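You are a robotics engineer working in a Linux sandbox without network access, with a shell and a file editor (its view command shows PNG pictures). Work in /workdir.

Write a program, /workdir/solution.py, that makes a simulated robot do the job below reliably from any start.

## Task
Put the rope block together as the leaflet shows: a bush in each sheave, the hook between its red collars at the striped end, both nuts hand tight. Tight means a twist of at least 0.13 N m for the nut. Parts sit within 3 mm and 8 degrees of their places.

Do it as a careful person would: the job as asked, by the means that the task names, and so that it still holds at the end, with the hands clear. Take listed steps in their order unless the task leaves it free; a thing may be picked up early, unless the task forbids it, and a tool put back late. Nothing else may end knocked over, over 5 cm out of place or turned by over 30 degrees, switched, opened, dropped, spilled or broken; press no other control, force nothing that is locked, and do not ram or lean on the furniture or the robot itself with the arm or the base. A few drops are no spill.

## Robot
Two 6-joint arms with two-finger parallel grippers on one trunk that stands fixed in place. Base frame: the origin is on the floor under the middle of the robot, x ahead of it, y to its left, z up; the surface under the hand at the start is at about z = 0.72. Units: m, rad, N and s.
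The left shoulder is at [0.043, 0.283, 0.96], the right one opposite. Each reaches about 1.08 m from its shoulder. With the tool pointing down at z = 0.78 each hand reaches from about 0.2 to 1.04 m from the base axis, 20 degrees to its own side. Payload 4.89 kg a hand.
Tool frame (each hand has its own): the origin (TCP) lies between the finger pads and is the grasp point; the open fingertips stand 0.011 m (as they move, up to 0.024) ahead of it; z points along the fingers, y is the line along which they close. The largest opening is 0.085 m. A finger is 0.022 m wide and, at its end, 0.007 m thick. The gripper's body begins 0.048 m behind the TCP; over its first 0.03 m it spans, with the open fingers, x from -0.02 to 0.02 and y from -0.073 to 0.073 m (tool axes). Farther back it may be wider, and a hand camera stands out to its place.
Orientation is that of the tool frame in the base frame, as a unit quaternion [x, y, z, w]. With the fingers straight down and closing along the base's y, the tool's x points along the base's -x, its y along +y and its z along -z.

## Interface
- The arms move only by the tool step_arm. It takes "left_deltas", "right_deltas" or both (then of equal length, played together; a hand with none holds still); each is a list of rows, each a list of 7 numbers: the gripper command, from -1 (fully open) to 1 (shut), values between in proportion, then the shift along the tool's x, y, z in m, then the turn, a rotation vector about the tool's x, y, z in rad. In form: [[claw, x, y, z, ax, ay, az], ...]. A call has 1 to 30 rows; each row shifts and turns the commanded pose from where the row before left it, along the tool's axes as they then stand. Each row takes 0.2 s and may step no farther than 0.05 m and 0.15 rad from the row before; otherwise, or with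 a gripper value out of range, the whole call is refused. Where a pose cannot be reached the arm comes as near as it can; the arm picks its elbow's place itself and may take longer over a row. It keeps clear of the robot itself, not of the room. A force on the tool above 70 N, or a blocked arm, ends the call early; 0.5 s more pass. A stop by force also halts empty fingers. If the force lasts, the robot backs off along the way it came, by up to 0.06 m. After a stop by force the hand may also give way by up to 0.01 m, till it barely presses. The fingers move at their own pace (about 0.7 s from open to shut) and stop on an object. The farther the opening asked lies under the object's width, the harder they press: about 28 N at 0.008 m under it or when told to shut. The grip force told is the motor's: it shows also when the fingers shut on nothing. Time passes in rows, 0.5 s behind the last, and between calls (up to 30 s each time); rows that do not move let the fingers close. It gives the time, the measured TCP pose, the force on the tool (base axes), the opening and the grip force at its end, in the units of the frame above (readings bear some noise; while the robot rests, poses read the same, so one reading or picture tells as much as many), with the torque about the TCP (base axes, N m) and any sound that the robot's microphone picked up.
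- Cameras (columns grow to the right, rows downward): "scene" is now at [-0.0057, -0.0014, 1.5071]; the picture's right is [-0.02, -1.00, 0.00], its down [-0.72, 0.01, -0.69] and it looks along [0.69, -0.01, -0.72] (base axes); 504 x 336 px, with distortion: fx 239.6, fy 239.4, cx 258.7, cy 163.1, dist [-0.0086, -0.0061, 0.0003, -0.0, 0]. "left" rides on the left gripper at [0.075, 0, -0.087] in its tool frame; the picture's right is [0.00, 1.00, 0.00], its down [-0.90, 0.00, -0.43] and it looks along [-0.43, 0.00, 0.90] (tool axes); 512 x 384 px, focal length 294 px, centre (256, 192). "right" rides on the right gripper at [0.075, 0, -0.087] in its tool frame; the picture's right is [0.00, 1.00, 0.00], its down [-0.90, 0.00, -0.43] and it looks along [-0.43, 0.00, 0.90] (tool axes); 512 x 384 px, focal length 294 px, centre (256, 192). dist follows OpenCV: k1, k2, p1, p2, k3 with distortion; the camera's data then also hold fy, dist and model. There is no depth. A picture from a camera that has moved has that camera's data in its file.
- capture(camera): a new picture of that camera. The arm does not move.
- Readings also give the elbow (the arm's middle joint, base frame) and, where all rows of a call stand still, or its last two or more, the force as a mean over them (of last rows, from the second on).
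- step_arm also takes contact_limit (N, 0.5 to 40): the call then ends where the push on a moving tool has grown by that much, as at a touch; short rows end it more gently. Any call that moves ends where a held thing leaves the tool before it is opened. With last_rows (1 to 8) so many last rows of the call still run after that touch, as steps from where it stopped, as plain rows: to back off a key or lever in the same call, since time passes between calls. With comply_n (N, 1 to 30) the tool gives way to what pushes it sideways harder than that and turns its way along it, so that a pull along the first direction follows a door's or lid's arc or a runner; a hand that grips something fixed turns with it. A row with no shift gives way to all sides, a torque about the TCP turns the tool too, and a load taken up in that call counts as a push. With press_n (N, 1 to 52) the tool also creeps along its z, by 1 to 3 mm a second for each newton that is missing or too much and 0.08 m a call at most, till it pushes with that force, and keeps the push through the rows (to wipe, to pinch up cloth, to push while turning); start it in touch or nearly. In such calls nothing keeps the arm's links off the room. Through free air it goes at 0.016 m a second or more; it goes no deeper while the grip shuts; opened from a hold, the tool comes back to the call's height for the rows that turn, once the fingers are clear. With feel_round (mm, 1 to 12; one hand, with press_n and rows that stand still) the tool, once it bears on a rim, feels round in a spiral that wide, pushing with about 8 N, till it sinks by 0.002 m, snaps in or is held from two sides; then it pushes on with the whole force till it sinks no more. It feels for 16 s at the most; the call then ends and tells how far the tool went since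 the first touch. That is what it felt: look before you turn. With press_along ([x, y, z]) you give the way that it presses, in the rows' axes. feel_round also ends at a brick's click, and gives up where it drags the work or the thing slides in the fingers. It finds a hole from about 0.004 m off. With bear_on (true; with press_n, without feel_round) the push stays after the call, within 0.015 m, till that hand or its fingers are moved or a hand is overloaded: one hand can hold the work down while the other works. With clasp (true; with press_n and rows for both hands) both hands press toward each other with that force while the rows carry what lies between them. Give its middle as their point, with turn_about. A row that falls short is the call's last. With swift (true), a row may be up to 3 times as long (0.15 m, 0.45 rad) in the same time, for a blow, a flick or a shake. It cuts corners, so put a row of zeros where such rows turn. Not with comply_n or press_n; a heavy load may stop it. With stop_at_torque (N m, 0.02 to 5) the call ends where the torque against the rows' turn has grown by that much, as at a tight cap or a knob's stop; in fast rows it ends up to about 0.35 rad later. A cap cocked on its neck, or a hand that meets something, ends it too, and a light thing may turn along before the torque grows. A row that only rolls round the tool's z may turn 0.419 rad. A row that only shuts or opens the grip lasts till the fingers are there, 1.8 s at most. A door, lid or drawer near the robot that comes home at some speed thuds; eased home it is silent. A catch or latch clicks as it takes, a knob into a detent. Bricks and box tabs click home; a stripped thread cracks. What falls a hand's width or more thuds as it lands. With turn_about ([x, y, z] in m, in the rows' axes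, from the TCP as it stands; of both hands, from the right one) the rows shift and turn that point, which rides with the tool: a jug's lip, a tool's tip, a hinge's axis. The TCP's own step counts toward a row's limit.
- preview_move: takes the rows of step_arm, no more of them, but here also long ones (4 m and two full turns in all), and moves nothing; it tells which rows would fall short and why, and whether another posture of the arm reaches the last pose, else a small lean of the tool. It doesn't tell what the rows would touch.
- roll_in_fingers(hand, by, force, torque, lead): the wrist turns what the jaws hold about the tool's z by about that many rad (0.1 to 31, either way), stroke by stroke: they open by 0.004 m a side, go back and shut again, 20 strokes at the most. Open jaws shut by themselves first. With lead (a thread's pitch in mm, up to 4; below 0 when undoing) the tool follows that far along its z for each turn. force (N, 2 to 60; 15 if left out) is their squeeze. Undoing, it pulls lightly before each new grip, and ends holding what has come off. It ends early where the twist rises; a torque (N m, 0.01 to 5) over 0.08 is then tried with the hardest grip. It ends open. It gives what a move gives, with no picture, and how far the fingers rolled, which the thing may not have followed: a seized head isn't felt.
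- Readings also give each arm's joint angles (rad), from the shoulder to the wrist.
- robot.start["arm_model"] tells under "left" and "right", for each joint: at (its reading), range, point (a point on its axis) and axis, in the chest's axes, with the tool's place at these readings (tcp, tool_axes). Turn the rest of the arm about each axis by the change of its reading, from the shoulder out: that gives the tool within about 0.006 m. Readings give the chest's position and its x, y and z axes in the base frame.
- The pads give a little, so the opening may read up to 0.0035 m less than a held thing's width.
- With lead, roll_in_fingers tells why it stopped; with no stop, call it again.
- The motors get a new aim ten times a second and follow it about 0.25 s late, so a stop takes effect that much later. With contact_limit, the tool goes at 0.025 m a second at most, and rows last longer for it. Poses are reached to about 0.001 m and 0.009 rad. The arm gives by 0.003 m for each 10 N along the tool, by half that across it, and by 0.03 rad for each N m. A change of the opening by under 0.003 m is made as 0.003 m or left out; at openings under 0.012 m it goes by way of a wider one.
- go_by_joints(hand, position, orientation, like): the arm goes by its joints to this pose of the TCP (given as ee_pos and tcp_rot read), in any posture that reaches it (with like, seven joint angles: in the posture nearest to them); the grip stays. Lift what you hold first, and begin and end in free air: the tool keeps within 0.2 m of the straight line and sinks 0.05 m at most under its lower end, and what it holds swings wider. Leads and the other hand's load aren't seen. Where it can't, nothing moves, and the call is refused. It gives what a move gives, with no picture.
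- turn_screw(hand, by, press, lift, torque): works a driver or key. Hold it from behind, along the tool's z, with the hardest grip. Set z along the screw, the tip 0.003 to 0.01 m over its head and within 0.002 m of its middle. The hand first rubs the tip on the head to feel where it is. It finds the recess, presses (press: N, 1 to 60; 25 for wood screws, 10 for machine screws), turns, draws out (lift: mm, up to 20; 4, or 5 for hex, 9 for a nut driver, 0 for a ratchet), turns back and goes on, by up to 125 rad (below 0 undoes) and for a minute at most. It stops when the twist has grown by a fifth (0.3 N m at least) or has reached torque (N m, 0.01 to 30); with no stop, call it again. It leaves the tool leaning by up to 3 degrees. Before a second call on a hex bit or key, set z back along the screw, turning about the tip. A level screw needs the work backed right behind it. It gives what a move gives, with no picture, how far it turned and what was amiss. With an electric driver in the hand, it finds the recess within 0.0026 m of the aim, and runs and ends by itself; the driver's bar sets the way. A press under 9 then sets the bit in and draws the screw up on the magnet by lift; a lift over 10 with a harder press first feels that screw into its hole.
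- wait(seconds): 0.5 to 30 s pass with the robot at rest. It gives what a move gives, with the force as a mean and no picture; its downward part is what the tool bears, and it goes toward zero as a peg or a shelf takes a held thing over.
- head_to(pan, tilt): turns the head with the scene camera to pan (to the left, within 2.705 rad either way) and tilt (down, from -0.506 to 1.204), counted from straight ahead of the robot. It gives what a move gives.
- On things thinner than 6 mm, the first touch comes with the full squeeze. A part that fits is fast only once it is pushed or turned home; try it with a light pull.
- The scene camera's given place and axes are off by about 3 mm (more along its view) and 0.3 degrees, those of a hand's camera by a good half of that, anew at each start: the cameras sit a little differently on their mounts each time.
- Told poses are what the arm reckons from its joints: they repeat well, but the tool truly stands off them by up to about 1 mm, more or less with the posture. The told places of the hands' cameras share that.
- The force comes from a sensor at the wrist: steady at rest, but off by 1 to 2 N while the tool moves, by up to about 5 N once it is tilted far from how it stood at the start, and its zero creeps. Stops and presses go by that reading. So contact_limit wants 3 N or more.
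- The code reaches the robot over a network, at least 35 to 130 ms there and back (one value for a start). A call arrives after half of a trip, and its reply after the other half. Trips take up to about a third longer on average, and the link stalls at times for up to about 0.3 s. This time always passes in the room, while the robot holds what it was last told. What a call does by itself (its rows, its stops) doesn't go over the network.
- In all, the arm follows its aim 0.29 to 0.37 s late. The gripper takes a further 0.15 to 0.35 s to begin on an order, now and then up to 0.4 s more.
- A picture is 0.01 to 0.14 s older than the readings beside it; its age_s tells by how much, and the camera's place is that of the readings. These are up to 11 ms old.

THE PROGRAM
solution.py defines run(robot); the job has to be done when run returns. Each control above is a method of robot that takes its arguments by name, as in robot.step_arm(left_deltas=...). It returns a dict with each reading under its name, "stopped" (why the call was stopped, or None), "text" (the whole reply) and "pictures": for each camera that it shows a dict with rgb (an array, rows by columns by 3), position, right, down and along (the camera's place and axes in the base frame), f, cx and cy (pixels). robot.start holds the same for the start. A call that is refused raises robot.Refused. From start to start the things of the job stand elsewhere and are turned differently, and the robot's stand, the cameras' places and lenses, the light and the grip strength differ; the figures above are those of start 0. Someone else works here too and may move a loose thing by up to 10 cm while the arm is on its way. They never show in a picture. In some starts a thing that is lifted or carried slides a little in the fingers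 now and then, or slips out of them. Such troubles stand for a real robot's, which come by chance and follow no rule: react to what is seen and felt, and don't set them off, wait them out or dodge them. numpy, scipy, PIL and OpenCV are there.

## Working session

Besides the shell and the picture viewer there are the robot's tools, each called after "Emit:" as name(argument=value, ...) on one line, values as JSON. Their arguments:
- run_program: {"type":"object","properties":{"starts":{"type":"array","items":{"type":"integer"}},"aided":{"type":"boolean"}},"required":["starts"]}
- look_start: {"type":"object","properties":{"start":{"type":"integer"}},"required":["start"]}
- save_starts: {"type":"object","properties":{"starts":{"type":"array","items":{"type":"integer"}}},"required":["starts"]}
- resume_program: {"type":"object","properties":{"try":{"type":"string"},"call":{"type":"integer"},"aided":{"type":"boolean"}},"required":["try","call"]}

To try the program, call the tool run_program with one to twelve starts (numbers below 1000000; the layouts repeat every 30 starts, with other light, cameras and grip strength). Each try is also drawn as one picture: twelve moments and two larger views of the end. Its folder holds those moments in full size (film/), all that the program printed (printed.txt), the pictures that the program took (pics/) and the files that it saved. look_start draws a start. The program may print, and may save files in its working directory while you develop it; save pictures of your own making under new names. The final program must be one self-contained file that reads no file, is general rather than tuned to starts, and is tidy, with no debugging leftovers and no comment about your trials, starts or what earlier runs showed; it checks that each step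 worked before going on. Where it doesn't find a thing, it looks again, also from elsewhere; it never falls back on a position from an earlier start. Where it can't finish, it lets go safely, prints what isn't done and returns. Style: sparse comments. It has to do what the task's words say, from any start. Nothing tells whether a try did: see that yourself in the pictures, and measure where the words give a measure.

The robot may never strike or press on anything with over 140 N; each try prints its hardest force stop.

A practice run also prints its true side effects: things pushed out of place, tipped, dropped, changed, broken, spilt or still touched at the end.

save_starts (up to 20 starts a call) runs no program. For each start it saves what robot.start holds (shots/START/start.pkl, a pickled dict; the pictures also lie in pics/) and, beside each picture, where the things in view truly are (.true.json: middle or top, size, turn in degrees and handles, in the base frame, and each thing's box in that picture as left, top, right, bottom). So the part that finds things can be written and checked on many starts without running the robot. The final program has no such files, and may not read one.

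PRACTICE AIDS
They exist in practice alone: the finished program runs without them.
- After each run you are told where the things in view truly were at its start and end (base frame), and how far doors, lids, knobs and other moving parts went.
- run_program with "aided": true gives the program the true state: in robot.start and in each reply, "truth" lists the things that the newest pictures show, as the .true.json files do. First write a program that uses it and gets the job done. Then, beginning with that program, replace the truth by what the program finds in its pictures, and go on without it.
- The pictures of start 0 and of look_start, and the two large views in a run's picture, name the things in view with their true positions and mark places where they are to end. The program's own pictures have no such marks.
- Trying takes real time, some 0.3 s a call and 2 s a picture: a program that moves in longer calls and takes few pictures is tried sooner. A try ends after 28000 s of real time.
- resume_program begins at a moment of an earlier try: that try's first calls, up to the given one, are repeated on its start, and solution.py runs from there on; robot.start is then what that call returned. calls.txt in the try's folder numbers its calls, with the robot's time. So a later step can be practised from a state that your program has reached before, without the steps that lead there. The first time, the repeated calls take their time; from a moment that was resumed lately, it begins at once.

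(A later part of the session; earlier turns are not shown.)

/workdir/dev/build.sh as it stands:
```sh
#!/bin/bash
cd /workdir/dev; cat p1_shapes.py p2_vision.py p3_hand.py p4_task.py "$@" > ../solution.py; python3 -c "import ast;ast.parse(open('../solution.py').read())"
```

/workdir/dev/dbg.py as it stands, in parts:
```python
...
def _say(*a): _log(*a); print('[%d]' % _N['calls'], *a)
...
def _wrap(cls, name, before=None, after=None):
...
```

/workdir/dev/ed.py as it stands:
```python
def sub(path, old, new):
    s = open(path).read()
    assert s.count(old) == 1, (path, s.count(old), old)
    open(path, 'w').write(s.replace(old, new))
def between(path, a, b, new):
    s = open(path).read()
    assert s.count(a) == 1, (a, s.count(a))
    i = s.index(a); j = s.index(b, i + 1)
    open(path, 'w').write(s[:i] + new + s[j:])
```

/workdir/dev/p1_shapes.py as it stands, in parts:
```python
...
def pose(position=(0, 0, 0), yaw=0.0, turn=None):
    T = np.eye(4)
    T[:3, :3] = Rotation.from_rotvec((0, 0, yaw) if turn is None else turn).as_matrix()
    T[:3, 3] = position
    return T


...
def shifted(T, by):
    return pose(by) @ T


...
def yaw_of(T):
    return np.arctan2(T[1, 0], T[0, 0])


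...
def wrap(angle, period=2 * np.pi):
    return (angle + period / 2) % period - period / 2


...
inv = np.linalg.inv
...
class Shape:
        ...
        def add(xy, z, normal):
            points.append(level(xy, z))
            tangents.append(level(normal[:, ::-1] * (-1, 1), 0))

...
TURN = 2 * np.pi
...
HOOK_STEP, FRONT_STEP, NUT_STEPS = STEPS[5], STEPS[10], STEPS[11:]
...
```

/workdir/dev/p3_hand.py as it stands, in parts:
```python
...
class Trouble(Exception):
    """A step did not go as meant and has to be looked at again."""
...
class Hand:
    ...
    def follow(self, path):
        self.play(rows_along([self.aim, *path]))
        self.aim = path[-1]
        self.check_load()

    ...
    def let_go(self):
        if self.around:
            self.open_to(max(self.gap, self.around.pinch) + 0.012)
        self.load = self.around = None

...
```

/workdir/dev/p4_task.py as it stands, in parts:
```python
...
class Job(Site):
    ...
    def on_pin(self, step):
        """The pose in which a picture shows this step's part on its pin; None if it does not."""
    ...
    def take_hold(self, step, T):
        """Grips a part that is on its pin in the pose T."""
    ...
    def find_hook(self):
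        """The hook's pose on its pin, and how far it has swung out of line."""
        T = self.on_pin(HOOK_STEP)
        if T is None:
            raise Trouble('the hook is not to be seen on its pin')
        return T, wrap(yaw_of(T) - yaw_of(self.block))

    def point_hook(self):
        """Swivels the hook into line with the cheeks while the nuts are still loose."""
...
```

Emit:
run_program(starts=[142,143,144,145,146,147,148,149,150,151,152,153])

```text
start 142: the program ran to its end; ended at 1161 s after 468 calls; force stops 0; side effects: none; picture: runs/043_start142/film.png
truly, at the start (base frame, m): back cheek middle [0.771, -0.109, 0.75], turned 12.0 degrees; middle plate middle [0.75, 0.231, 0.736], turned -93.0 degrees; front cheek middle [0.849, 0.206, 0.736], turned -93.0 degrees; sheave middle [0.652, 0.106, 0.728], turned 166.0 degrees; bronze bush middle [0.574, -0.131, 0.728], turned -77.0 degrees; long spacer middle [0.89, -0.252, 0.728], turned -34.0 degrees; hook collar middle [0.728, -0.251, 0.726], turned -68.0 degrees; sheave middle [0.592, 0.233, 0.728], turned -79.0 degrees; bronze bush middle [0.6, -0.212, 0.728], turned -104.0 degrees; long spacer middle [0.632, -0.132, 0.728], turned -115.0 degrees; hook collar middle [0.728, -0.32, 0.726], turned -74.0 degrees; hook middle [0.817, -0.271, 0.727], turned -98.0 degrees; nut middle [0.624, -0.383, 0.725], turned -81.0 degrees; nut middle [0.562, -0.358, 0.725], turned -89.0 degrees; plate rest middle [0.8, 0.217, 0.727], turned -93.0 degrees
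truly, at the end (base frame, m): back cheek middle [0.772, -0.108, 0.75], turned 12.0 degrees; middle plate middle [0.747, -0.114, 0.743], turned 12.0 degrees; front cheek middle [0.772, -0.108, 0.764], turned 12.0 degrees; sheave middle [0.764, -0.11, 0.732], turned 148.0 degrees; long spacer middle [0.715, -0.121, 0.753], turned -22.0 degrees; sheave middle [0.764, -0.109, 0.753], turned -112.0 degrees; long spacer middle [0.715, -0.121, 0.732], turned -117.0 degrees; hook middle [0.87, -0.086, 0.743], turned 11.0 degrees; nut middle [0.715, -0.121, 0.771], turned -36.0 degrees; stove leg middle [0.677, 0.745, 0.808], turned -90.0 degrees; stove leg middle [0.732, 0.745, 0.808], turned -90.0 degrees; pan ring middle [0.785, 0.595, 0.724], turned -90.0 degrees; leg holder middle [0.735, 0.73, 0.738], turned -90.0 degrees
The rope block is put together and both nuts are hand tight.
[468] END done 13

start 143: the program ran to its end; ended at 1345 s after 567 calls; force stops 0; side effects: none; picture: runs/043_start143/film.png
truly, at the start (base frame, m): back cheek middle [0.782, 0.072, 0.75], turned -65.0 degrees; middle plate middle [0.755, 0.3, 0.736], turned -102.0 degrees; front cheek middle [0.848, 0.26, 0.736], turned -102.0 degrees; sheave middle [0.646, 0.136, 0.728], turned -174.0 degrees; bronze bush middle [0.588, -0.01, 0.728], turned -121.0 degrees; long spacer middle [0.653, -0.101, 0.728], turned 137.0 degrees; hook collar middle [0.691, -0.055, 0.726], turned -93.0 degrees; sheave middle [0.615, 0.257, 0.728], turned -77.0 degrees; bronze bush middle [0.618, -0.187, 0.728], turned -116.0 degrees; long spacer middle [0.682, 0.001, 0.728], turned 109.0 degrees; hook collar middle [0.699, -0.105, 0.726], turned -98.0 degrees; hook middle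 [0.798, -0.124, 0.727], turned -77.0 degrees; nut middle [0.711, -0.22, 0.725], turned -90.0 degrees; nut middle [0.691, -0.273, 0.725], turned -55.0 degrees; plate rest middle [0.801, 0.279, 0.727], turned -102.0 degrees
truly, at the end (base frame, m): back cheek middle [0.783, 0.07, 0.75], turned -68.0 degrees; middle plate middle [0.773, 0.093, 0.743], turned -68.0 degrees; front cheek middle [0.782, 0.069, 0.764], turned -68.0 degrees; hook collar middle [0.804, 0.016, 0.73], turned -121.0 degrees; hook middle [0.822, -0.023, 0.743], turned -67.0 degrees; nut middle [0.761, 0.123, 0.771], turned -4.0 degrees; stove leg middle [0.677, 0.845, 0.808], turned -90.0 degrees
[229] Looking again: the spacer slipped out of the fingers.
[245] Looking again: the spacer is not where it was.
[280] [280] lay_flat spacer tilt 74 the spacer slipped out of the fingers
Looking again: the spacer slipped out of the fingers.
[400]    ['heard: thud']
[400] Looking again: the nut slipped out of the fingers.
The rope block is put together and both nuts are hand tight.
[567] END done 13

start 144: the program ran to its end; ended at 1162 s after 481 calls; force stops 0; side effects: none; picture: runs/043_start144/film.png
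truly, at the start (base frame, m): back cheek middle [0.734, -0.038, 0.75], turned 57.0 degrees; middle plate middle [0.734, 0.311, 0.736], turned -121.0 degrees; front cheek middle [0.809, 0.243, 0.736], turned -121.0 degrees; sheave middle [0.627, 0.098, 0.728], turned -158.0 degrees; bronze bush middle [0.582, -0.051, 0.728], turned 161.0 degrees; long spacer middle [0.659, -0.358, 0.728], turned -117.0 degrees; hook collar middle [0.646, -0.171, 0.726], turned -104.0 degrees; sheave middle [0.73, 0.097, 0.728], turned 97.0 degrees; bronze bush middle [0.657, -0.222, 0.728], turned -134.0 degrees; long spacer middle [0.596, 0.021, 0.728], turned 9.0 degrees; hook collar middle [0.653, -0.268, 0.726], turned -68.0 degrees; hook middle [0.803, -0.264, 0.727], turned -73.0 degrees; nut middle [0.591, -0.236, 0.725], turned -59.0 degrees; nut middle [0.719, -0.285, 0.725], turned -116.0 degrees; plate rest middle [0.771, 0.276, 0.727], turned -121.0 degrees
truly, at the end (base frame, m): back cheek middle [0.733, -0.038, 0.75], turned 56.0 degrees; middle plate middle [0.719, -0.059, 0.743], turned 55.0 degrees; front cheek middle [0.733, -0.037, 0.764], turned 56.0 degrees; sheave middle [0.728, -0.045, 0.753], turned -128.0 degrees; sheave middle [0.729, -0.045, 0.732], turned 123.0 degrees; long spacer middle [0.701, -0.086, 0.732], turned 35.0 degrees; hook middle [0.79, 0.045, 0.743], turned 53.0 degrees; nut middle [0.701, -0.086, 0.771], turned -19.0 degrees; stove leg middle [0.677, 0.795, 0.808], turned -90.0 degrees; pan ring middle [0.785, 0.645, 0.724], turned -90.0 degrees; plate rest middle [0.771, 0.276, 0.727], turned -121.0 degrees
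[274] Looking again: the sheave slipped out of the fingers.
The rope block is put together and both nuts are hand tight.
[481] END done 13

start 145: the program ran to its end; ended at 1130 s after 479 calls; force stops 0; side effects: none; picture: runs/043_start145/film.png
truly, at the start (base frame, m): back cheek middle [0.695, -0.079, 0.75], turned 11.0 degrees; middle plate middle [0.732, 0.144, 0.736], turned -68.0 degrees; front cheek middle [0.833, 0.162, 0.736], turned -68.0 degrees; sheave middle [0.627, 0.179, 0.728], turned -65.0 degrees; bronze bush middle [0.589, -0.161, 0.728], turned -76.0 degrees; long spacer middle [0.758, 0.03, 0.728], turned -54.0 degrees; hook collar middle [0.738, -0.183, 0.726], turned -96.0 degrees; sheave middle [0.679, 0.318, 0.728], turned -56.0 degrees; bronze bush middle [0.642, -0.223, 0.728], turned -173.0 degrees; long spacer middle [0.867, -0.059, 0.728], turned 143.0 degrees; hook collar middle [0.694, -0.225, 0.726], turned -107.0 degrees; hook middle [0.812, -0.207, 0.727], turned -89.0 degrees; nut middle [0.626, -0.335, 0.725], turned -65.0 degrees; nut middle [0.667, -0.344, 0.725], turned -33.0 degrees; plate rest middle [0.783, 0.152, 0.727], turned -68.0 degrees
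truly, at the end (base frame, m): back cheek middle [0.694, -0.079, 0.75], turned 11.0 degrees; middle plate middle [0.67, -0.084, 0.743], turned 11.0 degrees; front cheek middle [0.694, -0.079, 0.764], turned 11.0 degrees; sheave middle [0.686, -0.081, 0.732], turned -84.0 degrees; sheave middle [0.686, -0.081, 0.753], turned -45.0 degrees; hook collar middle [0.75, -0.068, 0.73], turned -97.0 degrees; hook middle [0.792, -0.059, 0.743], turned 10.0 degrees; stove leg middle [0.677, 0.795, 0.808], turned -90.0 degrees; stove leg middle [0.732, 0.795, 0.808], turned -90.0 degrees; pan ring middle [0.785, 0.645, 0.724], turned -90.0 degrees
[177] Looking again: the spacer is not where it was.
The rope block is put together and both nuts are hand tight.
[479] END done 13

start 146: the program ran to its end; ended at 1112 s after 495 calls; force stops 0; side effects: none; picture: runs/043_start146/film.png
truly, at the start (base frame, m): back cheek middle [0.696, -0.055, 0.75], turned -152.0 degrees; middle plate middle [0.753, 0.181, 0.736], turned -110.0 degrees; front cheek middle [0.84, 0.128, 0.736], turned -110.0 degrees; sheave middle [0.645, 0.132, 0.728], turned -125.0 degrees; bronze bush middle [0.591, -0.173, 0.728], turned -74.0 degrees; long spacer middle [0.579, -0.091, 0.728], turned 46.0 degrees; hook collar middle [0.778, -0.18, 0.726], turned -113.0 degrees; sheave middle [0.603, 0.324, 0.728], turned -99.0 degrees; bronze bush middle [0.672, -0.169, 0.728], turned -104.0 degrees; long spacer middle [0.612, -0.347, 0.728], turned -39.0 degrees; hook collar middle [0.79, -0.238, 0.726], turned -91.0 degrees; hook middle [0.866, -0.163, 0.727], turned -100.0 degrees; nut middle [0.604, -0.303, 0.725], turned -63.0 degrees; nut middle [0.777, -0.314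, 0.725], turned -85.0 degrees; plate rest middle [0.796, 0.154, 0.727], turned -110.0 degrees
truly, at the end (base frame, m): back cheek middle [0.694, -0.055, 0.75], turned -153.0 degrees; middle plate middle [0.716, -0.044, 0.743], turned -153.0 degrees; front cheek middle [0.693, -0.055, 0.764], turned -153.0 degrees; sheave middle [0.701, -0.052, 0.732], turned -128.0 degrees; hook collar middle [0.642, -0.081, 0.756], turned -102.0 degrees; hook middle [0.604, -0.102, 0.743], turned -153.0 degrees; stove leg middle [0.677, 0.795, 0.808], turned -90.0 degrees; pan ring middle [0.785, 0.645, 0.724], turned -90.0 degrees
[97] Looking again: the bush is not where it was.
The rope block is put together and both nuts are hand tight.
[495] END done 13

start 147: the program ran to its end; ended at 1239 s after 546 calls; force stops 0; side effects: none; picture: runs/043_start147/film.png
truly, at the start (base frame, m): back cheek middle [0.648, -0.01, 0.75], turned -109.0 degrees; middle plate middle [0.758, 0.353, 0.736], turned -119.0 degrees; front cheek middle [0.836, 0.287, 0.736], turned -119.0 degrees; sheave middle [0.65, 0.134, 0.728], turned -75.0 degrees; bronze bush middle [0.653, -0.187, 0.728], turned -92.0 degrees; long spacer middle [0.756, -0.058, 0.728], turned 179.0 degrees; hook collar middle [0.841, -0.084, 0.726], turned -70.0 degrees; sheave middle [0.62, 0.301, 0.728], turned -87.0 degrees; bronze bush middle [0.579, -0.201, 0.728], turned -76.0 degrees; long spacer middle [0.717, -0.299, 0.728], turned 158.0 degrees; hook collar middle [0.695, -0.196, 0.726], turned -97.0 degrees; hook middle [0.817, -0.174, 0.727], turned 19.0 degrees; nut middle [0.76, -0.258, 0.725], turned -75.0 degrees; nut middle [0.603, -0.275, 0.725], turned -73.0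 degrees; plate rest middle [0.796, 0.319, 0.727], turned -119.0 degrees
truly, at the end (base frame, m): back cheek middle [0.644, -0.013, 0.75], turned -114.0 degrees; middle plate middle [0.654, 0.009, 0.743], turned -113.0 degrees; front cheek middle [0.643, -0.014, 0.764], turned -114.0 degrees; hook middle [0.607, -0.107, 0.743], turned -110.0 degrees; stove leg middle [0.677, 0.845, 0.808], turned -90.0 degrees; plate rest middle [0.796, 0.319, 0.727], turned -119.0 degrees
[205]    ['heard: thud']
[205] Looking again: the collar slipped out of the fingers.
[309] Looking again: the sheave has slid in the fingers.
The rope block is put together and both nuts are hand tight.
[546] END done 13

start 148: the program ran to its end; ended at 1166 s after 503 calls; force stops 0; side effects: none; picture: runs/043_start148/film.png
truly, at the start (base frame, m): back cheek middle [0.697, -0.008, 0.75], turned 1.0 degrees; middle plate middle [0.683, 0.104, 0.736], turned -62.0 degrees; front cheek middle [0.781, 0.134, 0.736], turned -62.0 degrees; sheave middle [0.643, -0.092, 0.728], turned 13.0 degrees; bronze bush middle [0.58, -0.303, 0.728], turned -77.0 degrees; long spacer middle [0.83, -0.136, 0.728], turned -154.0 degrees; hook collar middle [0.608, -0.169, 0.726], turned -52.0 degrees; sheave middle [0.588, 0.256, 0.728], turned -89.0 degrees; bronze bush middle [0.653, -0.292, 0.728], turned -175.0 degrees; long spacer middle [0.584, -0.435, 0.728], turned -123.0 degrees; hook collar middle [0.658, -0.171, 0.726], turned -67.0 degrees; hook middle [0.783, -0.258, 0.727], turned -93.0 degrees; nut middle [0.632, -0.4, 0.725], turned -82.0 degrees; nut middle [0.673, -0.385, 0.725], turned -94.0 degrees; plate rest middle [0.732, 0.118, 0.727], turned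 -62.0 degrees; leaflet middle [1.004, -0.018, 0.853], turned -86.0 degrees
truly, at the end (base frame, m): back cheek middle [0.695, -0.009, 0.75], turned 1.0 degrees; middle plate middle [0.67, -0.009, 0.743], turned 1.0 degrees; front cheek middle [0.696, -0.009, 0.764], turned 1.0 degrees; hook middle [0.795, -0.006, 0.743], turned 0.0 degrees; stove leg middle [0.627, 0.745, 0.808], turned -90.0 degrees; stove leg middle [0.682, 0.745, 0.808], turned -90.0 degrees; pan ring middle [0.735, 0.595, 0.724], turned -90.0 degrees; stove leg middle [0.737, 0.745, 0.808], turned -90.0 degrees; leg holder middle [0.685, 0.73, 0.738], turned -90.0 degrees
[126] Looking again: the sheave slipped out of the fingers.
[246] Looking again: the spacer slipped out of the fingers.
The rope block is put together and both nuts are hand tight.
[503] END done 13

start 149: the program ran to its end; ended at 1300 s after 563 calls; force stops 0; side effects: none; picture: runs/043_start149/film.png
truly, at the start (base frame, m): back cheek middle [0.744, 0.114, 0.75], turned -124.0 degrees; middle plate middle [0.735, 0.366, 0.736], turned -92.0 degrees; front cheek middle [0.835, 0.342, 0.736], turned -92.0 degrees; sheave middle [0.613, 0.241, 0.728], turned -30.0 degrees; bronze bush middle [0.584, 0.074, 0.728], turned -83.0 degrees; long spacer middle [0.668, -0.24, 0.728], turned -160.0 degrees; hook collar middle [0.706, -0.012, 0.726], turned -127.0 degrees; sheave middle [0.619, 0.41, 0.728], turned 89.0 degrees; bronze bush middle [0.612, 0.007, 0.728], turned -113.0 degrees; long spacer middle [0.886, 0.16, 0.728], turned 80.0 degrees; hook collar middle [0.65, -0.082, 0.726], turned -119.0 degrees; hook middle [0.823, -0.099, 0.727], turned -106.0 degrees; nut middle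 [0.758, -0.213, 0.725], turned -111.0 degrees; nut middle [0.699, -0.108, 0.725], turned 120.0 degrees; plate rest middle [0.785, 0.353, 0.727], turned -92.0 degrees
truly, at the end (base frame, m): back cheek middle [0.746, 0.114, 0.75], turned -126.0 degrees; middle plate middle [0.761, 0.134, 0.743], turned -126.0 degrees; front cheek middle [0.745, 0.114, 0.764], turned -126.0 degrees; sheave middle [0.751, 0.121, 0.732], turned 23.0 degrees; sheave middle [0.751, 0.12, 0.753], turned 147.0 degrees; hook middle [0.687, 0.033, 0.743], turned -127.0 degrees; nut middle [0.711, 0.068, 0.771], turned -23.0 degrees; nut middle [0.78, 0.161, 0.771], turned 180.0 degrees; plate rest middle [0.785, 0.353, 0.727], turned -92.0 degrees
[126] Looking again: the sheave slipped out of the fingers.
[139] Looking again: the sheave is not where it was.
[179] Looking again: the middle plate slipped out of the fingers.
[187] Looking again: the middle plate is not where it was.
[212] lay_flat middle plate tilt 17 True
The rope block is put together and both nuts are hand tight.
[563] END done 13

start 150: the program ran to its end; ended at 1121 s after 487 calls; force stops 0; side effects: none; picture: runs/043_start150/film.png
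truly, at the start (base frame, m): back cheek middle [0.713, -0.013, 0.75], turned 2.0 degrees; middle plate middle [0.743, 0.209, 0.736], turned -56.0 degrees; front cheek middle [0.837, 0.249, 0.736], turned -56.0 degrees; sheave middle [0.628, 0.212, 0.728], turned 75.0 degrees; bronze bush middle [0.606, -0.024, 0.728], turned -109.0 degrees; long spacer middle [0.741, 0.083, 0.728], turned -61.0 degrees; hook collar middle [0.619, -0.082, 0.726], turned -101.0 degrees; sheave middle [0.617, 0.351, 0.728], turned 4.0 degrees; bronze bush middle [0.691, -0.096, 0.728], turned -66.0 degrees; long spacer middle [0.617, 0.11, 0.728], turned 164.0 degrees; hook collar middle [0.763, -0.096, 0.726], turned -94.0 degrees; hook middle [0.86, -0.085, 0.727], turned -114.0 degrees; nut middle [0.581, -0.167, 0.725], turned 71.0 degrees; nut middle [0.591, -0.262, 0.725], turned -70.0 degrees; plate rest middle [0.79, 0.228, 0.727], turned -56.0 degrees
truly, at the end (base frame, m): back cheek middle [0.713, -0.012, 0.75], turned 1.0 degrees; middle plate middle [0.688, -0.013, 0.743], turned 0.0 degrees; front cheek middle [0.714, -0.012, 0.764], turned 1.0 degrees; hook middle [0.813, -0.01, 0.743], turned 0.0 degrees; nut middle [0.771, -0.012, 0.771], turned 107.0 degrees; nut middle [0.655, -0.013, 0.771], turned -27.0 degrees; stove leg middle [0.677, 0.845, 0.808], turned -90.0 degrees
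[120] Looking again: the sheave is not where it was.
The rope block is put together and both nuts are hand tight.
[487] END done 13

start 151: the program ran to its end; ended at 1209 s after 503 calls; force stops 0; side effects: none; picture: runs/043_start151/film.png
truly, at the start (base frame, m): back cheek middle [0.679, 0.037, 0.75], turned 83.0 degrees; middle plate middle [0.711, 0.339, 0.736], turned -98.0 degrees; front cheek middle [0.808, 0.305, 0.736], turned -98.0 degrees; sheave middle [0.679, 0.224, 0.728], turned 3.0 degrees; bronze bush middle [0.632, -0.076, 0.728], turned -70.0 degrees; long spacer middle [0.766, 0.197, 0.728], turned -164.0 degrees; hook collar middle [0.804, -0.134, 0.726], turned -69.0 degrees; sheave middle [0.581, 0.216, 0.728], turned -88.0 degrees; bronze bush middle [0.573, -0.147, 0.728], turned -113.0 degrees; long spacer middle [0.591, 0.081, 0.728], turned -141.0 degrees; hook collar middle [0.825, -0.196, 0.726], turned -63.0 degrees; hook middle [0.811, -0.07, 0.727], turned -179.0 degrees; nut middle [0.66, -0.158, 0.725], turned -135.0 degrees; nut middle [0.806, -0.266, 0.725], turned 2.0 degrees; plate rest middle [0.759, 0.321, 0.727], turned -98.0 degrees
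truly, at the end (base frame, m): back cheek middle [0.68, 0.037, 0.75], turned 83.0 degrees; middle plate middle [0.677, 0.012, 0.743], turned 83.0 degrees; front cheek middle [0.68, 0.037, 0.764], turned 83.0 degrees; sheave middle [0.678, 0.029, 0.753], turned 41.0 degrees; sheave middle [0.678, 0.029, 0.732], turned -51.0 degrees; hook middle [0.69, 0.137, 0.743], turned 85.0 degrees; nut middle [0.673, -0.021, 0.771], turned -88.0 degrees; plate rest middle [0.759, 0.321, 0.727], turned -98.0 degrees; stove leg middle [0.677, 0.845, 0.808], turned -90.0 degrees
The rope block is put together and both nuts are hand tight.
[503] END done 13

start 152: the program ran to its end; ended at 1144 s after 484 calls; force stops 0; side effects: none; picture: runs/043_start152/film.png
truly, at the start (base frame, m): back cheek middle [0.661, -0.145, 0.75], turned -5.0 degrees; middle plate middle [0.727, 0.198, 0.736], turned -120.0 degrees; front cheek middle [0.803, 0.131, 0.736], turned -120.0 degrees; sheave middle [0.596, 0.097, 0.728], turned -90.0 degrees; bronze bush middle [0.603, -0.218, 0.728], turned -118.0 degrees; long spacer middle [0.711, -0.032, 0.728], turned 75.0 degrees; hook collar middle [0.721, -0.213, 0.726], turned -89.0 degrees; sheave middle [0.629, 0.283, 0.728], turned -89.0 degrees; bronze bush middle [0.663, -0.257, 0.728], turned -144.0 degrees; long spacer middle [0.631, 0.033, 0.728], turned -18.0 degrees; hook collar middle [0.738, -0.289, 0.726], turned -90.0 degrees; hook middle [0.809, -0.237, 0.727], turned -86.0 degrees; nut middle [0.622, -0.408, 0.725], turned 90.0 degrees; nut middle [0.615, -0.305, 0.725], turned -136.0 degrees; plate rest middle [0.765, 0.164, 0.727], turned -120.0 degrees
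truly, at the end (base frame, m): back cheek middle [0.658, -0.146, 0.75], turned -4.0 degrees; middle plate middle [0.633, -0.144, 0.743], turned -4.0 degrees; front cheek middle [0.658, -0.147, 0.764], turned -4.0 degrees; sheave middle [0.65, -0.145, 0.732], turned -124.0 degrees; long spacer middle [0.6, -0.142, 0.732], turned 55.0 degrees; hook collar middle [0.715, -0.15, 0.756], turned -135.0 degrees; sheave middle [0.65, -0.146, 0.753], turned -93.0 degrees; long spacer middle [0.6, -0.142, 0.753], turned -54.0 degrees; hook collar middle [0.716, -0.15, 0.73], turned -107.0 degrees; hook middle [0.758, -0.151, 0.743], turned -2.0 degrees; nut middle [0.716, -0.15, 0.771], turned -99.0 degrees; stove leg middle [0.677, 0.745, 0.808], turned -90.0 degrees; stove leg middle [0.732, 0.745, 0.808], turned -90.0 degrees; pan ring middle [0.785, 0.595, 0.724], turned -90.0 degrees; leg holder middle [0.735, 0.73, 0.738], turned -90.0 degrees
[46] Looking again: the collar is not where it was.
The rope block is put together and both nuts are hand tight.
[484] END done 13

start 153: the program ran to its end; ended at 1213 s after 518 calls; force stops 0; side effects: none; picture: runs/043_start153/film.png
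truly, at the start (base frame, m): back cheek middle [0.691, -0.163, 0.75], turned 178.0 degrees; middle plate middle [0.721, 0.194, 0.736], turned -100.0 degrees; front cheek middle [0.816, 0.157, 0.736], turned -100.0 degrees; sheave middle [0.633, -0.028, 0.728], turned -62.0 degrees; bronze bush middle [0.573, -0.166, 0.728], turned -81.0 degrees; long spacer middle [0.818, -0.051, 0.728], turned 1.0 degrees; hook collar middle [0.809, -0.169, 0.726], turned -88.0 degrees; sheave middle [0.613, 0.248, 0.728], turned -94.0 degrees; bronze bush middle [0.736, -0.335, 0.728], turned -117.0 degrees; long spacer middle [0.842, -0.099, 0.728], turned 128.0 degrees; hook collar middle [0.858, -0.186, 0.726], turned -78.0 degrees; hook middle [0.82, -0.291, 0.727], turned -88.0 degrees; nut middle [0.584, -0.246, 0.725], turned 10.0 degrees; nut middle [0.713, -0.236, 0.725], turned -66.0 degrees; plate rest middle [0.768, 0.175, 0.727], turned -100.0 degrees
truly, at the end (base frame, m): back cheek middle [0.692, -0.163, 0.75], turned 176.0 degrees; middle plate middle [0.717, -0.165, 0.743], turned 175.0 degrees; front cheek middle [0.692, -0.163, 0.764], turned 176.0 degrees; sheave middle [0.7, -0.163, 0.732], turned -96.0 degrees; long spacer middle [0.75, -0.167, 0.753], turned -20.0 degrees; hook collar middle [0.634, -0.158, 0.73], turned -106.0 degrees; sheave middle [0.699, -0.163, 0.753], turned -143.0 degrees; hook collar middle [0.634, -0.158, 0.756], turned -99.0 degrees; hook middle [0.591, -0.156, 0.743], turned 175.0 degrees; nut middle [0.75, -0.167, 0.771], turned 77.0 degrees; nut middle [0.634, -0.159, 0.771], turned -98.0 degrees; pan ring middle [0.785, 0.595, 0.724], turned -90.0 degrees; leg holder middle [0.735, 0.73, 0.738], turned -90.0 degrees
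[305] Looking again: the front cheek has slid in the fingers.
[353] Looking again: the nut slipped out of the fingers.
The rope block is put together and both nuts are hand tight.
[518] END done 13
```

```bash
cd /workdir/runs && for s in 142 143 144 145 146 147 148 149 150 151 152 153; do echo "== $s"; f=043_start$s/log.txt; n=$(grep -n "=== step 13" $f | head -1 | cut -d: -f1); tail -n +$n $f | grep -E "on_pin|roll 0.30|TROUBLE" | sed -E 's/ +/ /g; s/m[01]\.[0-9]+ s[01]\.[0-9]+ c[01]\.[0-9]+ at \[[^]]*\] [-0-9.]+//' | cut -c1-130 | awk '/hook/{print} /roll/{printf "%s %s %s %s| ", $3,$4,$5,$6} /nut/{last=$0} END{print ""; print last}'; done; tail -42 043_start147/log.txt | cut -c1-170
```

```text
== 142
[421 943s] on_pin YES hook  off [-0.76 -0.37 0.52] tilt 4.4 swing -0.1
roll 0.30 0.22 True| roll 0.30 0.22 True| 
[467 1156s] on_pin YES nut  off [-0.68 0.12 1.83] tilt 0.5 swing 11.4
== 143
[510 1110s] on_pin YES hook  off [-0.54 -0.39 -0.22] tilt 4.4 swing 4.3
[520 1128s] on_pin YES hook  off [-0.66 -0.9 -0.14] tilt 4.5 swing 1.0
roll 0.30 0.22 True| roll 0.30 0.22 True| 
[566 1341s] on_pin YES nut  off [-0.67 0.71 0.89] tilt 0.9 swing 39.1
== 144
[430 921s] on_pin YES hook  off [ 0. -0.41 -0.61] tilt 4.7 swing -1.6
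roll 0.30 0.22 True| roll 0.30 0.22 True| 
[480 1158s] on_pin YES nut  off [-0.94 -0.04 2.21] tilt 1.3 swing 37.6
== 145
[430 901s] on_pin YES hook  off [-0.31 0.51 -0.4 ] tilt 4.9 swing -1.3
roll 0.30 0.22 True| roll 0.30 0.22 True| 
[478 1126s] on_pin YES nut  off [-0.06 0.38 0.83] tilt 0.9 swing 18.0
== 146
[443 924s] on_pin YES hook  off [ 0.3 -0.15 -1.43] tilt 1.4 swing 5.1
[453 940s] on_pin YES hook  off [ 0.21 -1.01 -0.62] tilt 1.8 swing 0.9
roll 0.30 0.22 True| roll 0.30 0.22 True| 
[494 1108s] on_pin YES nut  off [-0.24 0.28 2.29] tilt 0.8 swing 1.1
== 147
[469 965s] on_pin YES hook  off [ 0.02 -0.5 -0.56] tilt 4.9 swing 2.6
[479 981s] on_pin YES hook  off [ 0.15 -0.95 -0.4 ] tilt 4.9 swing 4.0
[489 998s] on_pin YES hook  off [ 0. -0.53 -0.42] tilt 4.5 swing 3.0
roll 0.30 0.22 True| roll 0.30 0.22 True| 
[545 1236s] on_pin YES nut  off [-0.13 0.51 2.44] tilt 1.0 swing 19.3
== 148
[446 891s] on_pin YES hook  off [-0.75 -0.96 0.2 ] tilt 4.8 swing -0.1
roll 0.30 0.22 True| roll 0.30 0.22 True| 
[502 1162s] on_pin YES nut  off [-0.61 0.39 0.82] tilt 0.6 swing 30.6
== 149
[517 1092s] on_pin YES hook  off [-0.21 0.11 1.04] tilt 4.9 swing -0.8
roll 0.30 0.22 True| roll 0.30 0.22 True| 
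[562 1296s] on_pin YES nut  off [0.03 0.04 2.22] tilt 0.4 swing 43.3
== 150
[442 922s] on_pin YES hook  off [-0.62 -0.52 -0.04] tilt 4.9 swing -0.1
roll 0.30 0.22 True| roll 0.30 0.22 True| 
[486 1116s] on_pin YES nut  off [-0.81 -0.47 2.32] tilt 1.1 swing 47.5
== 151
[444 963s] on_pin YES hook  off [-0.16 0.5 -0.34] tilt 4.5 swing 2.9
[454 980s] on_pin YES hook  off [-0.09 -0.06 -0.02] tilt 4.4 swing 1.3
roll 0.30 0.22 True| roll 0.30 0.22 True| 
[502 1205s] on_pin YES nut  off [-0.78 0.38 2.22] tilt 0.5 swing 18.4
== 152
[435 919s] on_pin YES hook  off [-0.58 0.38 -0.24] tilt 4.5 swing 1.7
roll 0.30 0.22 True| roll 0.30 0.22 True| 
[483 1140s] on_pin YES nut  off [-0.62 -0.12 2.57] tilt 0.4 swing 26.4
== 153
[467 1018s] on_pin YES hook  off [ 0.1 -0.04 -0.52] tilt 1.7 swing 2.4
[477 1036s] on_pin YES hook  off [ 0.13 -0.75 -0.54] tilt 1.4 swing 0.2
roll 0.30 0.22 True| roll 0.30 0.22 True| 
[517 1209s] on_pin YES nut  off [-0.09 0.63 2.06] tilt 0.3 swing 27.2
[479 981s]   block OK block m0.88 s0.55 c0.00 at [649.   -4.9 720.3] -110.5 
[479 981s]   on_pin YES hook m0.99 s0.53 c0.99 at [624.9 -66.5 735.9] -106.5  off [ 0.15 -0.95 -0.4 ] tilt 4.9 swing 4.0
[479 981s] take_hold hook
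[482 988s]   lower False left -0.6 xy [0.03 0.06] [0.0, 0.1, 0.4]
[489 998s]   block OK block m0.93 s0.55 c0.00 at [648.3  -6.  720.4] -111.8 
[489 998s]   on_pin YES hook m0.97 s0.53 c1.00 at [623.3 -67.1 736. ] -108.8  off [ 0.   -0.53 -0.42] tilt 4.5 swing 3.0
[489 998s] take_hold hook
[492 1010s]   lower False left 0.2 xy [-0.03 -0.02] [0.4, -0.2, 1.1]
[495 1016s] === step 13 nut
[499 1021s]   block OK block m0.90 s0.67 c0.00 at [647.6  -6.4 720.1] -112.9 
[499 1021s]   on_pin YES nut m0.97 s1.00 c1.00 at [667.4  39.6 770.8] -67.0  off [-0.06  0.37  4.66] tilt 1.2 swing 46.0
[499 1021s] take_hold nut
[502 1026s]   lower False left 0.4 xy [ 0.18 -0.19] [-0.5, -0.3, 0.5]
[504 1035s]   roll 2.09 0.11 False from 56 by -120.0 dt 7.8 z 796.9 [-0.2  0.7 -0.7] 2 0.0259
[506 1047s]   roll 2.09 0.11 False from 56 by -120.0 dt 8.5 z 796.7 [ 0.4 -0.6 -0.4] 2 0.0259
[508 1060s]   roll 2.09 0.11 False from 56 by -119.8 dt 8.5 z 796.4 [-0.2  0.2 -0.3] 2 0.0259
[510 1072s]   roll 2.09 0.11 False from 56 by -120.0 dt 8.4 z 795.4 [ 0.   0.5 -0.3] 2 0.0259
[512 1085s]   roll 2.09 0.11 False from 56 by -119.9 dt 8.5 z 795.5 [ 0.3 -0.4 -0.5] 2 0.0259
[514 1097s]   roll 2.09 0.11 False from 56 by -120.1 dt 8.5 z 795.0 [-0.2  0.3 -0.5] 2 0.0259
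[516 1115s]    stopped: the twist at the wrist rose to the torque asked for
[516 1115s]   roll 2.09 0.11 True from 56 by -10.4 dt 13.3 z 795.1 [-0.1  0.   0. ] 2 0.0259
[518 1129s]    stopped: the twist at the wrist rose to the torque asked for
[518 1129s]   roll 0.30 0.22 True from 46 by -10.2 dt 13.6 z 793.8 [ 0.   0.  -0.1] 2 0.0259
[522 1133s]   block OK block m0.90 s0.67 c0.00 at [646.8  -6.1 719.9] -113.0 
[522 1133s]   on_pin YES nut m0.94 s0.83 c1.00 at [666.9  40.3 766.9] -86.2  off [-0.61  0.43  0.96] tilt 0.9 swing 26.8
[522 1133s] === step 13 nut
[524 1135s]   block OK block m0.85 s0.85 c0.00 at [646.4  -6.2 720.1] -112.9 
[524 1135s]   on_pin YES nut m0.96 s1.00 c1.00 at [621.1 -67.2 771. ] -72.4  off [0.01 0.46 4.9 ] tilt 1.0 swing 40.5
[524 1135s] take_hold nut
[527 1140s]   lower False left 0.4 xy [-0.2  -0.23] [-0.4, 0.2, 0.7]
[529 1149s]   roll 2.09 0.11 False from 57 by -119.8 dt 7.9 z 797.4 [-0.5  1.3 -0.4] 2 0.0259
[531 1162s]   roll 2.09 0.11 False from 57 by -120.4 dt 8.5 z 797.1 [-0.6  1.6 -0.6] 2 0.0259
[533 1174s]   roll 2.09 0.11 False from 57 by -120.1 dt 8.2 z 796.9 [ 0.   1.5 -0.4] 2 0.0259
[535 1186s]   roll 2.09 0.11 False from 57 by -120.1 dt 8.2 z 795.2 [-0.5  1.2 -0.1] 2 0.0259
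[537 1199s]   roll 2.09 0.11 False from 57 by -120.0 dt 8.4 z 794.6 [ 0.6 -0.9 -0.4] 2 0.0259
[539 1216s]    stopped: the twist at the wrist rose to the torque asked for
[539 1216s]   roll 2.09 0.11 True from 57 by -7.7 dt 13.4 z 794.7 [-0.2  0.   0. ] 2 0.0259
[541 1231s]    stopped: the twist at the wrist rose to the torque asked for
[541 1231s]   roll 0.30 0.22 True from 50 by -13.7 dt 14.3 z 794.6 [ 0.   0.1 -0.1] 2 0.0259
[545 1236s]   block OK block m0.82 s0.85 c0.00 at [646.4  -6.5 720.1] -113.3 
[545 1236s]   on_pin YES nut m0.97 s0.85 c1.00 at [620.8 -67.2 768.5] -94.0  off [-0.13  0.51  2.44] tilt 1.0 swing 19.3
[546 1239s] END done 13
```

View /workdir/runs/043_start147/film.png

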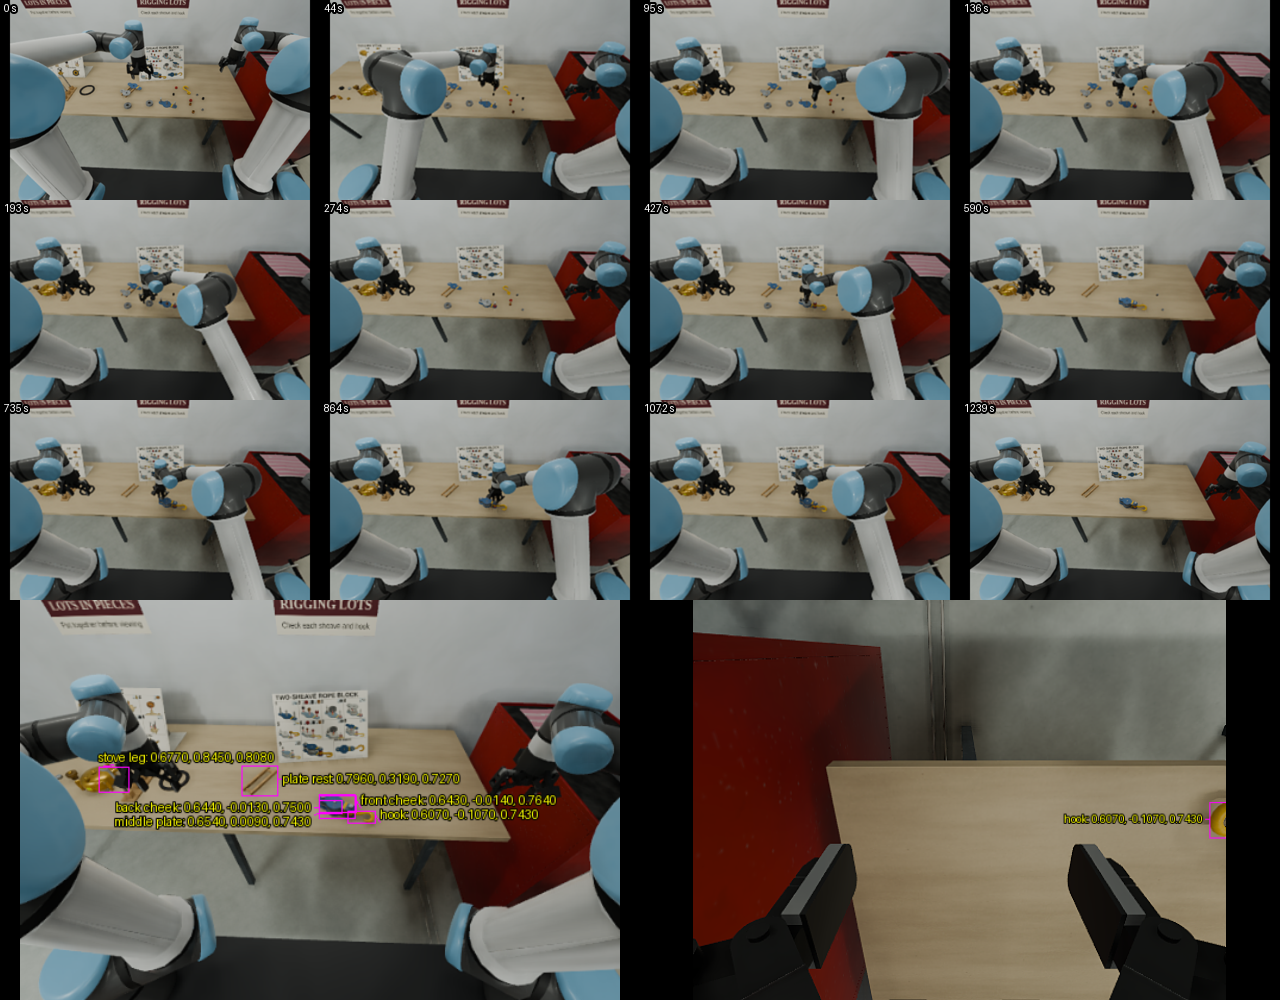

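```bash
cd /workdir/dev && cat > /tmp/e.py <<'E'
from ed import *
between('p4_task.py','    def find_hook(self):','    # -- the steps in their order','''    def point_hook(self):
        """Swivels the hook into line with the cheeks while the nuts are still loose."""
        swings = []
        for _ in range(4):
            T = self.on_pin(HOOK_STEP)
            if T is None:
                raise Trouble('the hook is not to be seen on its pin')
            swings.append(wrap(yaw_of(T) - yaw_of(self.block)))
            if abs(swings[-1]) < 0.035:
                return
            # What earlier swivels have left over is allowed for.
            turn, eye = -swings[-1] - np.clip(sum(swings[1:]), -0.07, 0.07), pose(T[:3, 3])
            hand = self.take_hold(HOOK_STEP, T)
            hand.follow([eye @ pose(yaw=s * turn) @ inv(eye) @ hand.aim for s in np.linspace(0, 1, 12)])
            hand.let_go()

''')
E
PYTHONPATH=. python3 /tmp/e.py
cat > e7.py <<'E'
# the believed pose of the block is falsified, as if it had been moved
_F = {'rng': np.random.default_rng(5), 'seen': set()}
def _falsify(self, key):
    if key in _F['seen']: return
    _F['seen'].add(key); r = _F['rng']
    a, d, t = r.uniform(0, TURN), r.uniform(0.03, 0.10), r.uniform(-0.6, 0.6)
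    self.block = shifted(self.block @ pose(yaw=t), (d * np.cos(a), d * np.sin(a), 0))
    _say('FALSIFIED', key, '%.0f mm %.0f deg' % (d * 1000, np.degrees(t)))
_wrap(Site, 'calibrate', lambda s, h: _falsify(s, 'cal'))
_wrap(Job, 'put_on', lambda s, h, step: s.done in (0, 3, 4, 5, 8, 10, 11, 12) and _falsify(s, s.done))
_wrap(Job, 'make_tight', lambda s, step: _falsify(s, ('tight', step[1])))
E
./build.sh dbg.py e7.py
```

```text
(no output)
```

Emit:
run_program(starts=[27,22,9], aided=true)

```text
start 27: the program ran to its end; ended at 1551 s after 705 calls; force stops 0; side effects: none; picture: runs/044_start27/film.png
truly, at the start (base frame, m): back cheek middle [0.648, -0.01, 0.75], turned -109.0 degrees; middle plate middle [0.758, 0.353, 0.736], turned -119.0 degrees; front cheek middle [0.836, 0.287, 0.736], turned -119.0 degrees; sheave middle [0.65, 0.134, 0.728], turned -75.0 degrees; bronze bush middle [0.653, -0.187, 0.728], turned -92.0 degrees; long spacer middle [0.756, -0.058, 0.728], turned 179.0 degrees; hook collar middle [0.841, -0.084, 0.726], turned -70.0 degrees; sheave middle [0.62, 0.301, 0.728], turned -87.0 degrees; bronze bush middle [0.579, -0.201, 0.728], turned -76.0 degrees; long spacer middle [0.717, -0.299, 0.728], turned 158.0 degrees; hook collar middle [0.695, -0.196, 0.726], turned -97.0 degrees; hook middle [0.817, -0.174, 0.727], turned 19.0 degrees; nut middle [0.76, -0.258, 0.725], turned -75.0 degrees; nut middle [0.603, -0.275, 0.725], turned -73.0 degrees; plate rest middle [0.796, 0.319, 0.727], turned -119.0 degrees
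truly, at the end (base frame, m): back cheek middle [0.649, -0.012, 0.75], turned -111.0 degrees; middle plate middle [0.658, 0.011, 0.743], turned -111.0 degrees; front cheek middle [0.648, -0.012, 0.764], turned -111.0 degrees; sheave middle [0.652, -0.004, 0.732], turned -51.0 degrees; sheave middle [0.653, -0.004, 0.753], turned 161.0 degrees; hook middle [0.615, -0.106, 0.743], turned -109.0 degrees; stove leg middle [0.677, 0.845, 0.808], turned -90.0 degrees; plate rest middle [0.793, 0.321, 0.727], turned -119.0 degrees
[18] FALSIFIED cal 87 mm 1 deg
[21] spot_block True
[49] FALSIFIED 0 34 mm -8 deg
[52] Looking again: the block is not where it was.
[60] spot_block True
[73] Looking again: the collar slipped out of the fingers.
[161] FALSIFIED 3 33 mm -31 deg
[164] Looking again: the block is not where it was.
[172] spot_block True
[208] FALSIFIED 4 76 mm -18 deg
[211] Looking again: the block is not where it was.
[219] spot_block True
[258] FALSIFIED 5 98 mm 27 deg
[260] Looking again: the hook slipped out of the fingers.
[266] Looking again: the block is not where it was.
[268] spot_block True
[352] FALSIFIED 8 57 mm -0 deg
[355] Looking again: the block is not where it was.
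[363] spot_block True
[370] Looking again: the bush is not where it was.
[436] FALSIFIED 10 34 mm 4 deg
[439] Looking again: the block is not where it was.
[447] spot_block True
[460] Looking again: the front cheek has slid in the fingers.
[514] FALSIFIED 11 92 mm -30 deg
[517] Looking again: the block is not where it was.
[525] spot_block True
[583] FALSIFIED 12 91 mm -19 deg
[586] Looking again: the block is not where it was.
[587] Looking again: the nut slipped out of the fingers.
[593] Looking again: the block is not where it was.
[595] spot_block True
[650] FALSIFIED ('tight', -0.05) 91 mm -33 deg
[652] Looking again: the block is not where it was.
[654] spot_block True
[679] FALSIFIED ('tight', 0.066) 30 mm 0 deg
[681] Looking again: the block is not where it was.
[683] spot_block True
The rope block is put together and both nuts are hand tight.
[705] END done 13

start 22: the program ran to its end; ended at 1470 s after 678 calls; force stops 0; side effects: none; picture: runs/044_start22/film.png
truly, at the start (base frame, m): back cheek middle [0.771, -0.109, 0.75], turned 12.0 degrees; middle plate middle [0.75, 0.231, 0.736], turned -93.0 degrees; front cheek middle [0.849, 0.206, 0.736], turned -93.0 degrees; sheave middle [0.652, 0.106, 0.728], turned 166.0 degrees; bronze bush middle [0.574, -0.131, 0.728], turned -77.0 degrees; long spacer middle [0.89, -0.252, 0.728], turned -34.0 degrees; hook collar middle [0.728, -0.251, 0.726], turned -68.0 degrees; sheave middle [0.592, 0.233, 0.728], turned -79.0 degrees; bronze bush middle [0.6, -0.212, 0.728], turned -104.0 degrees; long spacer middle [0.632, -0.132, 0.728], turned -115.0 degrees; hook collar middle [0.728, -0.32, 0.726], turned -74.0 degrees; hook middle [0.817, -0.271, 0.727], turned -98.0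 degrees; nut middle [0.624, -0.383, 0.725], turned -81.0 degrees; nut middle [0.562, -0.358, 0.725], turned -89.0 degrees; plate rest middle [0.8, 0.217, 0.727], turned -93.0 degrees
truly, at the end (base frame, m): back cheek middle [0.77, -0.11, 0.75], turned 12.0 degrees; middle plate middle [0.746, -0.115, 0.743], turned 12.0 degrees; front cheek middle [0.77, -0.11, 0.764], turned 12.0 degrees; sheave middle [0.762, -0.111, 0.732], turned 151.0 degrees; long spacer middle [0.713, -0.122, 0.753], turned -23.0 degrees; sheave middle [0.762, -0.111, 0.753], turned -113.0 degrees; long spacer middle [0.713, -0.122, 0.732], turned -117.0 degrees; hook middle [0.868, -0.091, 0.743], turned 11.0 degrees; nut middle [0.713, -0.122, 0.771], turned -37.0 degrees; pan ring middle [0.785, 0.595, 0.724], turned -90.0 degrees; leg holder middle [0.735, 0.73, 0.738], turned -90.0 degrees
[18] FALSIFIED cal 87 mm 1 deg
[21] spot_block True
[47] FALSIFIED 0 34 mm -8 deg
[50] Looking again: the block is not where it was.
[58] spot_block True
[147] FALSIFIED 3 33 mm -31 deg
[148] Looking again: the sheave slipped out of the fingers.
[154] Looking again: the block is not where it was.
[156] spot_block True
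[163] Looking again: the sheave is not where it was.
[202] FALSIFIED 4 76 mm -18 deg
[202] Looking again: the middle plate cannot be put on in this grip.
[211] Looking again: the block is not where it was.
[213] spot_block True
[254] FALSIFIED 5 98 mm 27 deg
[257] Looking again: the block is not where it was.
[265] spot_block True
[277] Looking again: the hook slipped out of the fingers.
[365] FALSIFIED 8 57 mm -0 deg
[368] Looking again: the block is not where it was.
[376] spot_block True
[436] FALSIFIED 10 34 mm 4 deg
[439] Looking again: the block is not where it was.
[447] spot_block True
[487] FALSIFIED 11 92 mm -30 deg
[490] Looking again: the block is not where it was.
[498] spot_block True
[562] FALSIFIED 12 91 mm -19 deg
[564] Looking again: the nut slipped out of the fingers.
[570] Looking again: the block is not where it was.
[572] spot_block True
[621] FALSIFIED ('tight', -0.05) 91 mm -33 deg
[623] Looking again: the block is not where it was.
[625] spot_block True
[648] FALSIFIED ('tight', 0.066) 30 mm 0 deg
[650] Looking again: the block is not where it was.
[652] spot_block True
The rope block is put together and both nuts are hand tight.
[678] END done 13

start 9: the program ran to its end; ended at 1572 s after 718 calls; force stops 0; side effects: none; picture: runs/044_start9/film.png
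truly, at the start (base frame, m): back cheek middle [0.678, 0.053, 0.75], turned -167.0 degrees; middle plate middle [0.743, 0.195, 0.736], turned -62.0 degrees; front cheek middle [0.841, 0.225, 0.736], turned -62.0 degrees; sheave middle [0.632, 0.194, 0.728], turned 43.0 degrees; bronze bush middle [0.61, -0.097, 0.728], turned -97.0 degrees; long spacer middle [0.856, -0.042, 0.728], turned -117.0 degrees; hook collar middle [0.632, -0.043, 0.726], turned -78.0 degrees; sheave middle [0.756, 0.391, 0.728], turned -177.0 degrees; bronze bush middle [0.674, -0.133, 0.728], turned -121.0 degrees; long spacer middle [0.738, -0.079, 0.728], turned -47.0 degrees; hook collar middle [0.701, -0.198, 0.726], turned -60.0 degrees; hook middle [0.813, -0.202, 0.727], turned -117.0 degrees; nut middle [0.622, -0.268, 0.725], turned 13.0 degrees; nut middle [0.568, -0.294, 0.725], turned 41.0 degrees; plate rest middle [0.793, 0.209, 0.727], turned -62.0 degrees
truly, at the end (base frame, m): back cheek middle [0.678, 0.052, 0.75], turned -168.0 degrees; middle plate middle [0.703, 0.058, 0.743], turned -168.0 degrees; front cheek middle [0.678, 0.052, 0.764], turned -168.0 degrees; hook middle [0.58, 0.03, 0.743], turned -167.0 degrees; stove leg middle [0.677, 0.845, 0.808], turned -90.0 degrees
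[18] FALSIFIED cal 87 mm 1 deg
[21] spot_block True
[49] FALSIFIED 0 34 mm -8 deg
[52] Looking again: the block is not where it was.
[60] spot_block True
[141] FALSIFIED 3 33 mm -31 deg
[144] Looking again: the block is not where it was.
[152] spot_block True
[188] FALSIFIED 4 76 mm -18 deg
[191] Looking again: the block is not where it was.
[199] spot_block True
[213] Looking again: the middle plate has slid in the fingers.
[261] FALSIFIED 5 98 mm 27 deg
[264] Looking again: the block is not where it was.
[272] spot_block True
[335] Looking again: the spacer slipped out of the fingers.
[374] FALSIFIED 8 57 mm -0 deg
[377] Looking again: the block is not where it was.
[385] spot_block True
[446] FALSIFIED 10 34 mm 4 deg
[449] Looking again: the block is not where it was.
[457] spot_block True
[470] Looking again: the front cheek has slid in the fingers.
[517] FALSIFIED 11 92 mm -30 deg
[520] Looking again: the block is not where it was.
[528] spot_block True
[591] FALSIFIED 12 91 mm -19 deg
[594] Looking again: the block is not where it was.
[602] spot_block True
[665] FALSIFIED ('tight', -0.05) 91 mm -33 deg
[667] Looking again: the block is not where it was.
[669] spot_block True
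[690] FALSIFIED ('tight', 0.066) 30 mm 0 deg
[692] Looking again: the block is not where it was.
[694] spot_block True
The rope block is put together and both nuts are hand tight.
[718] END done 13
```

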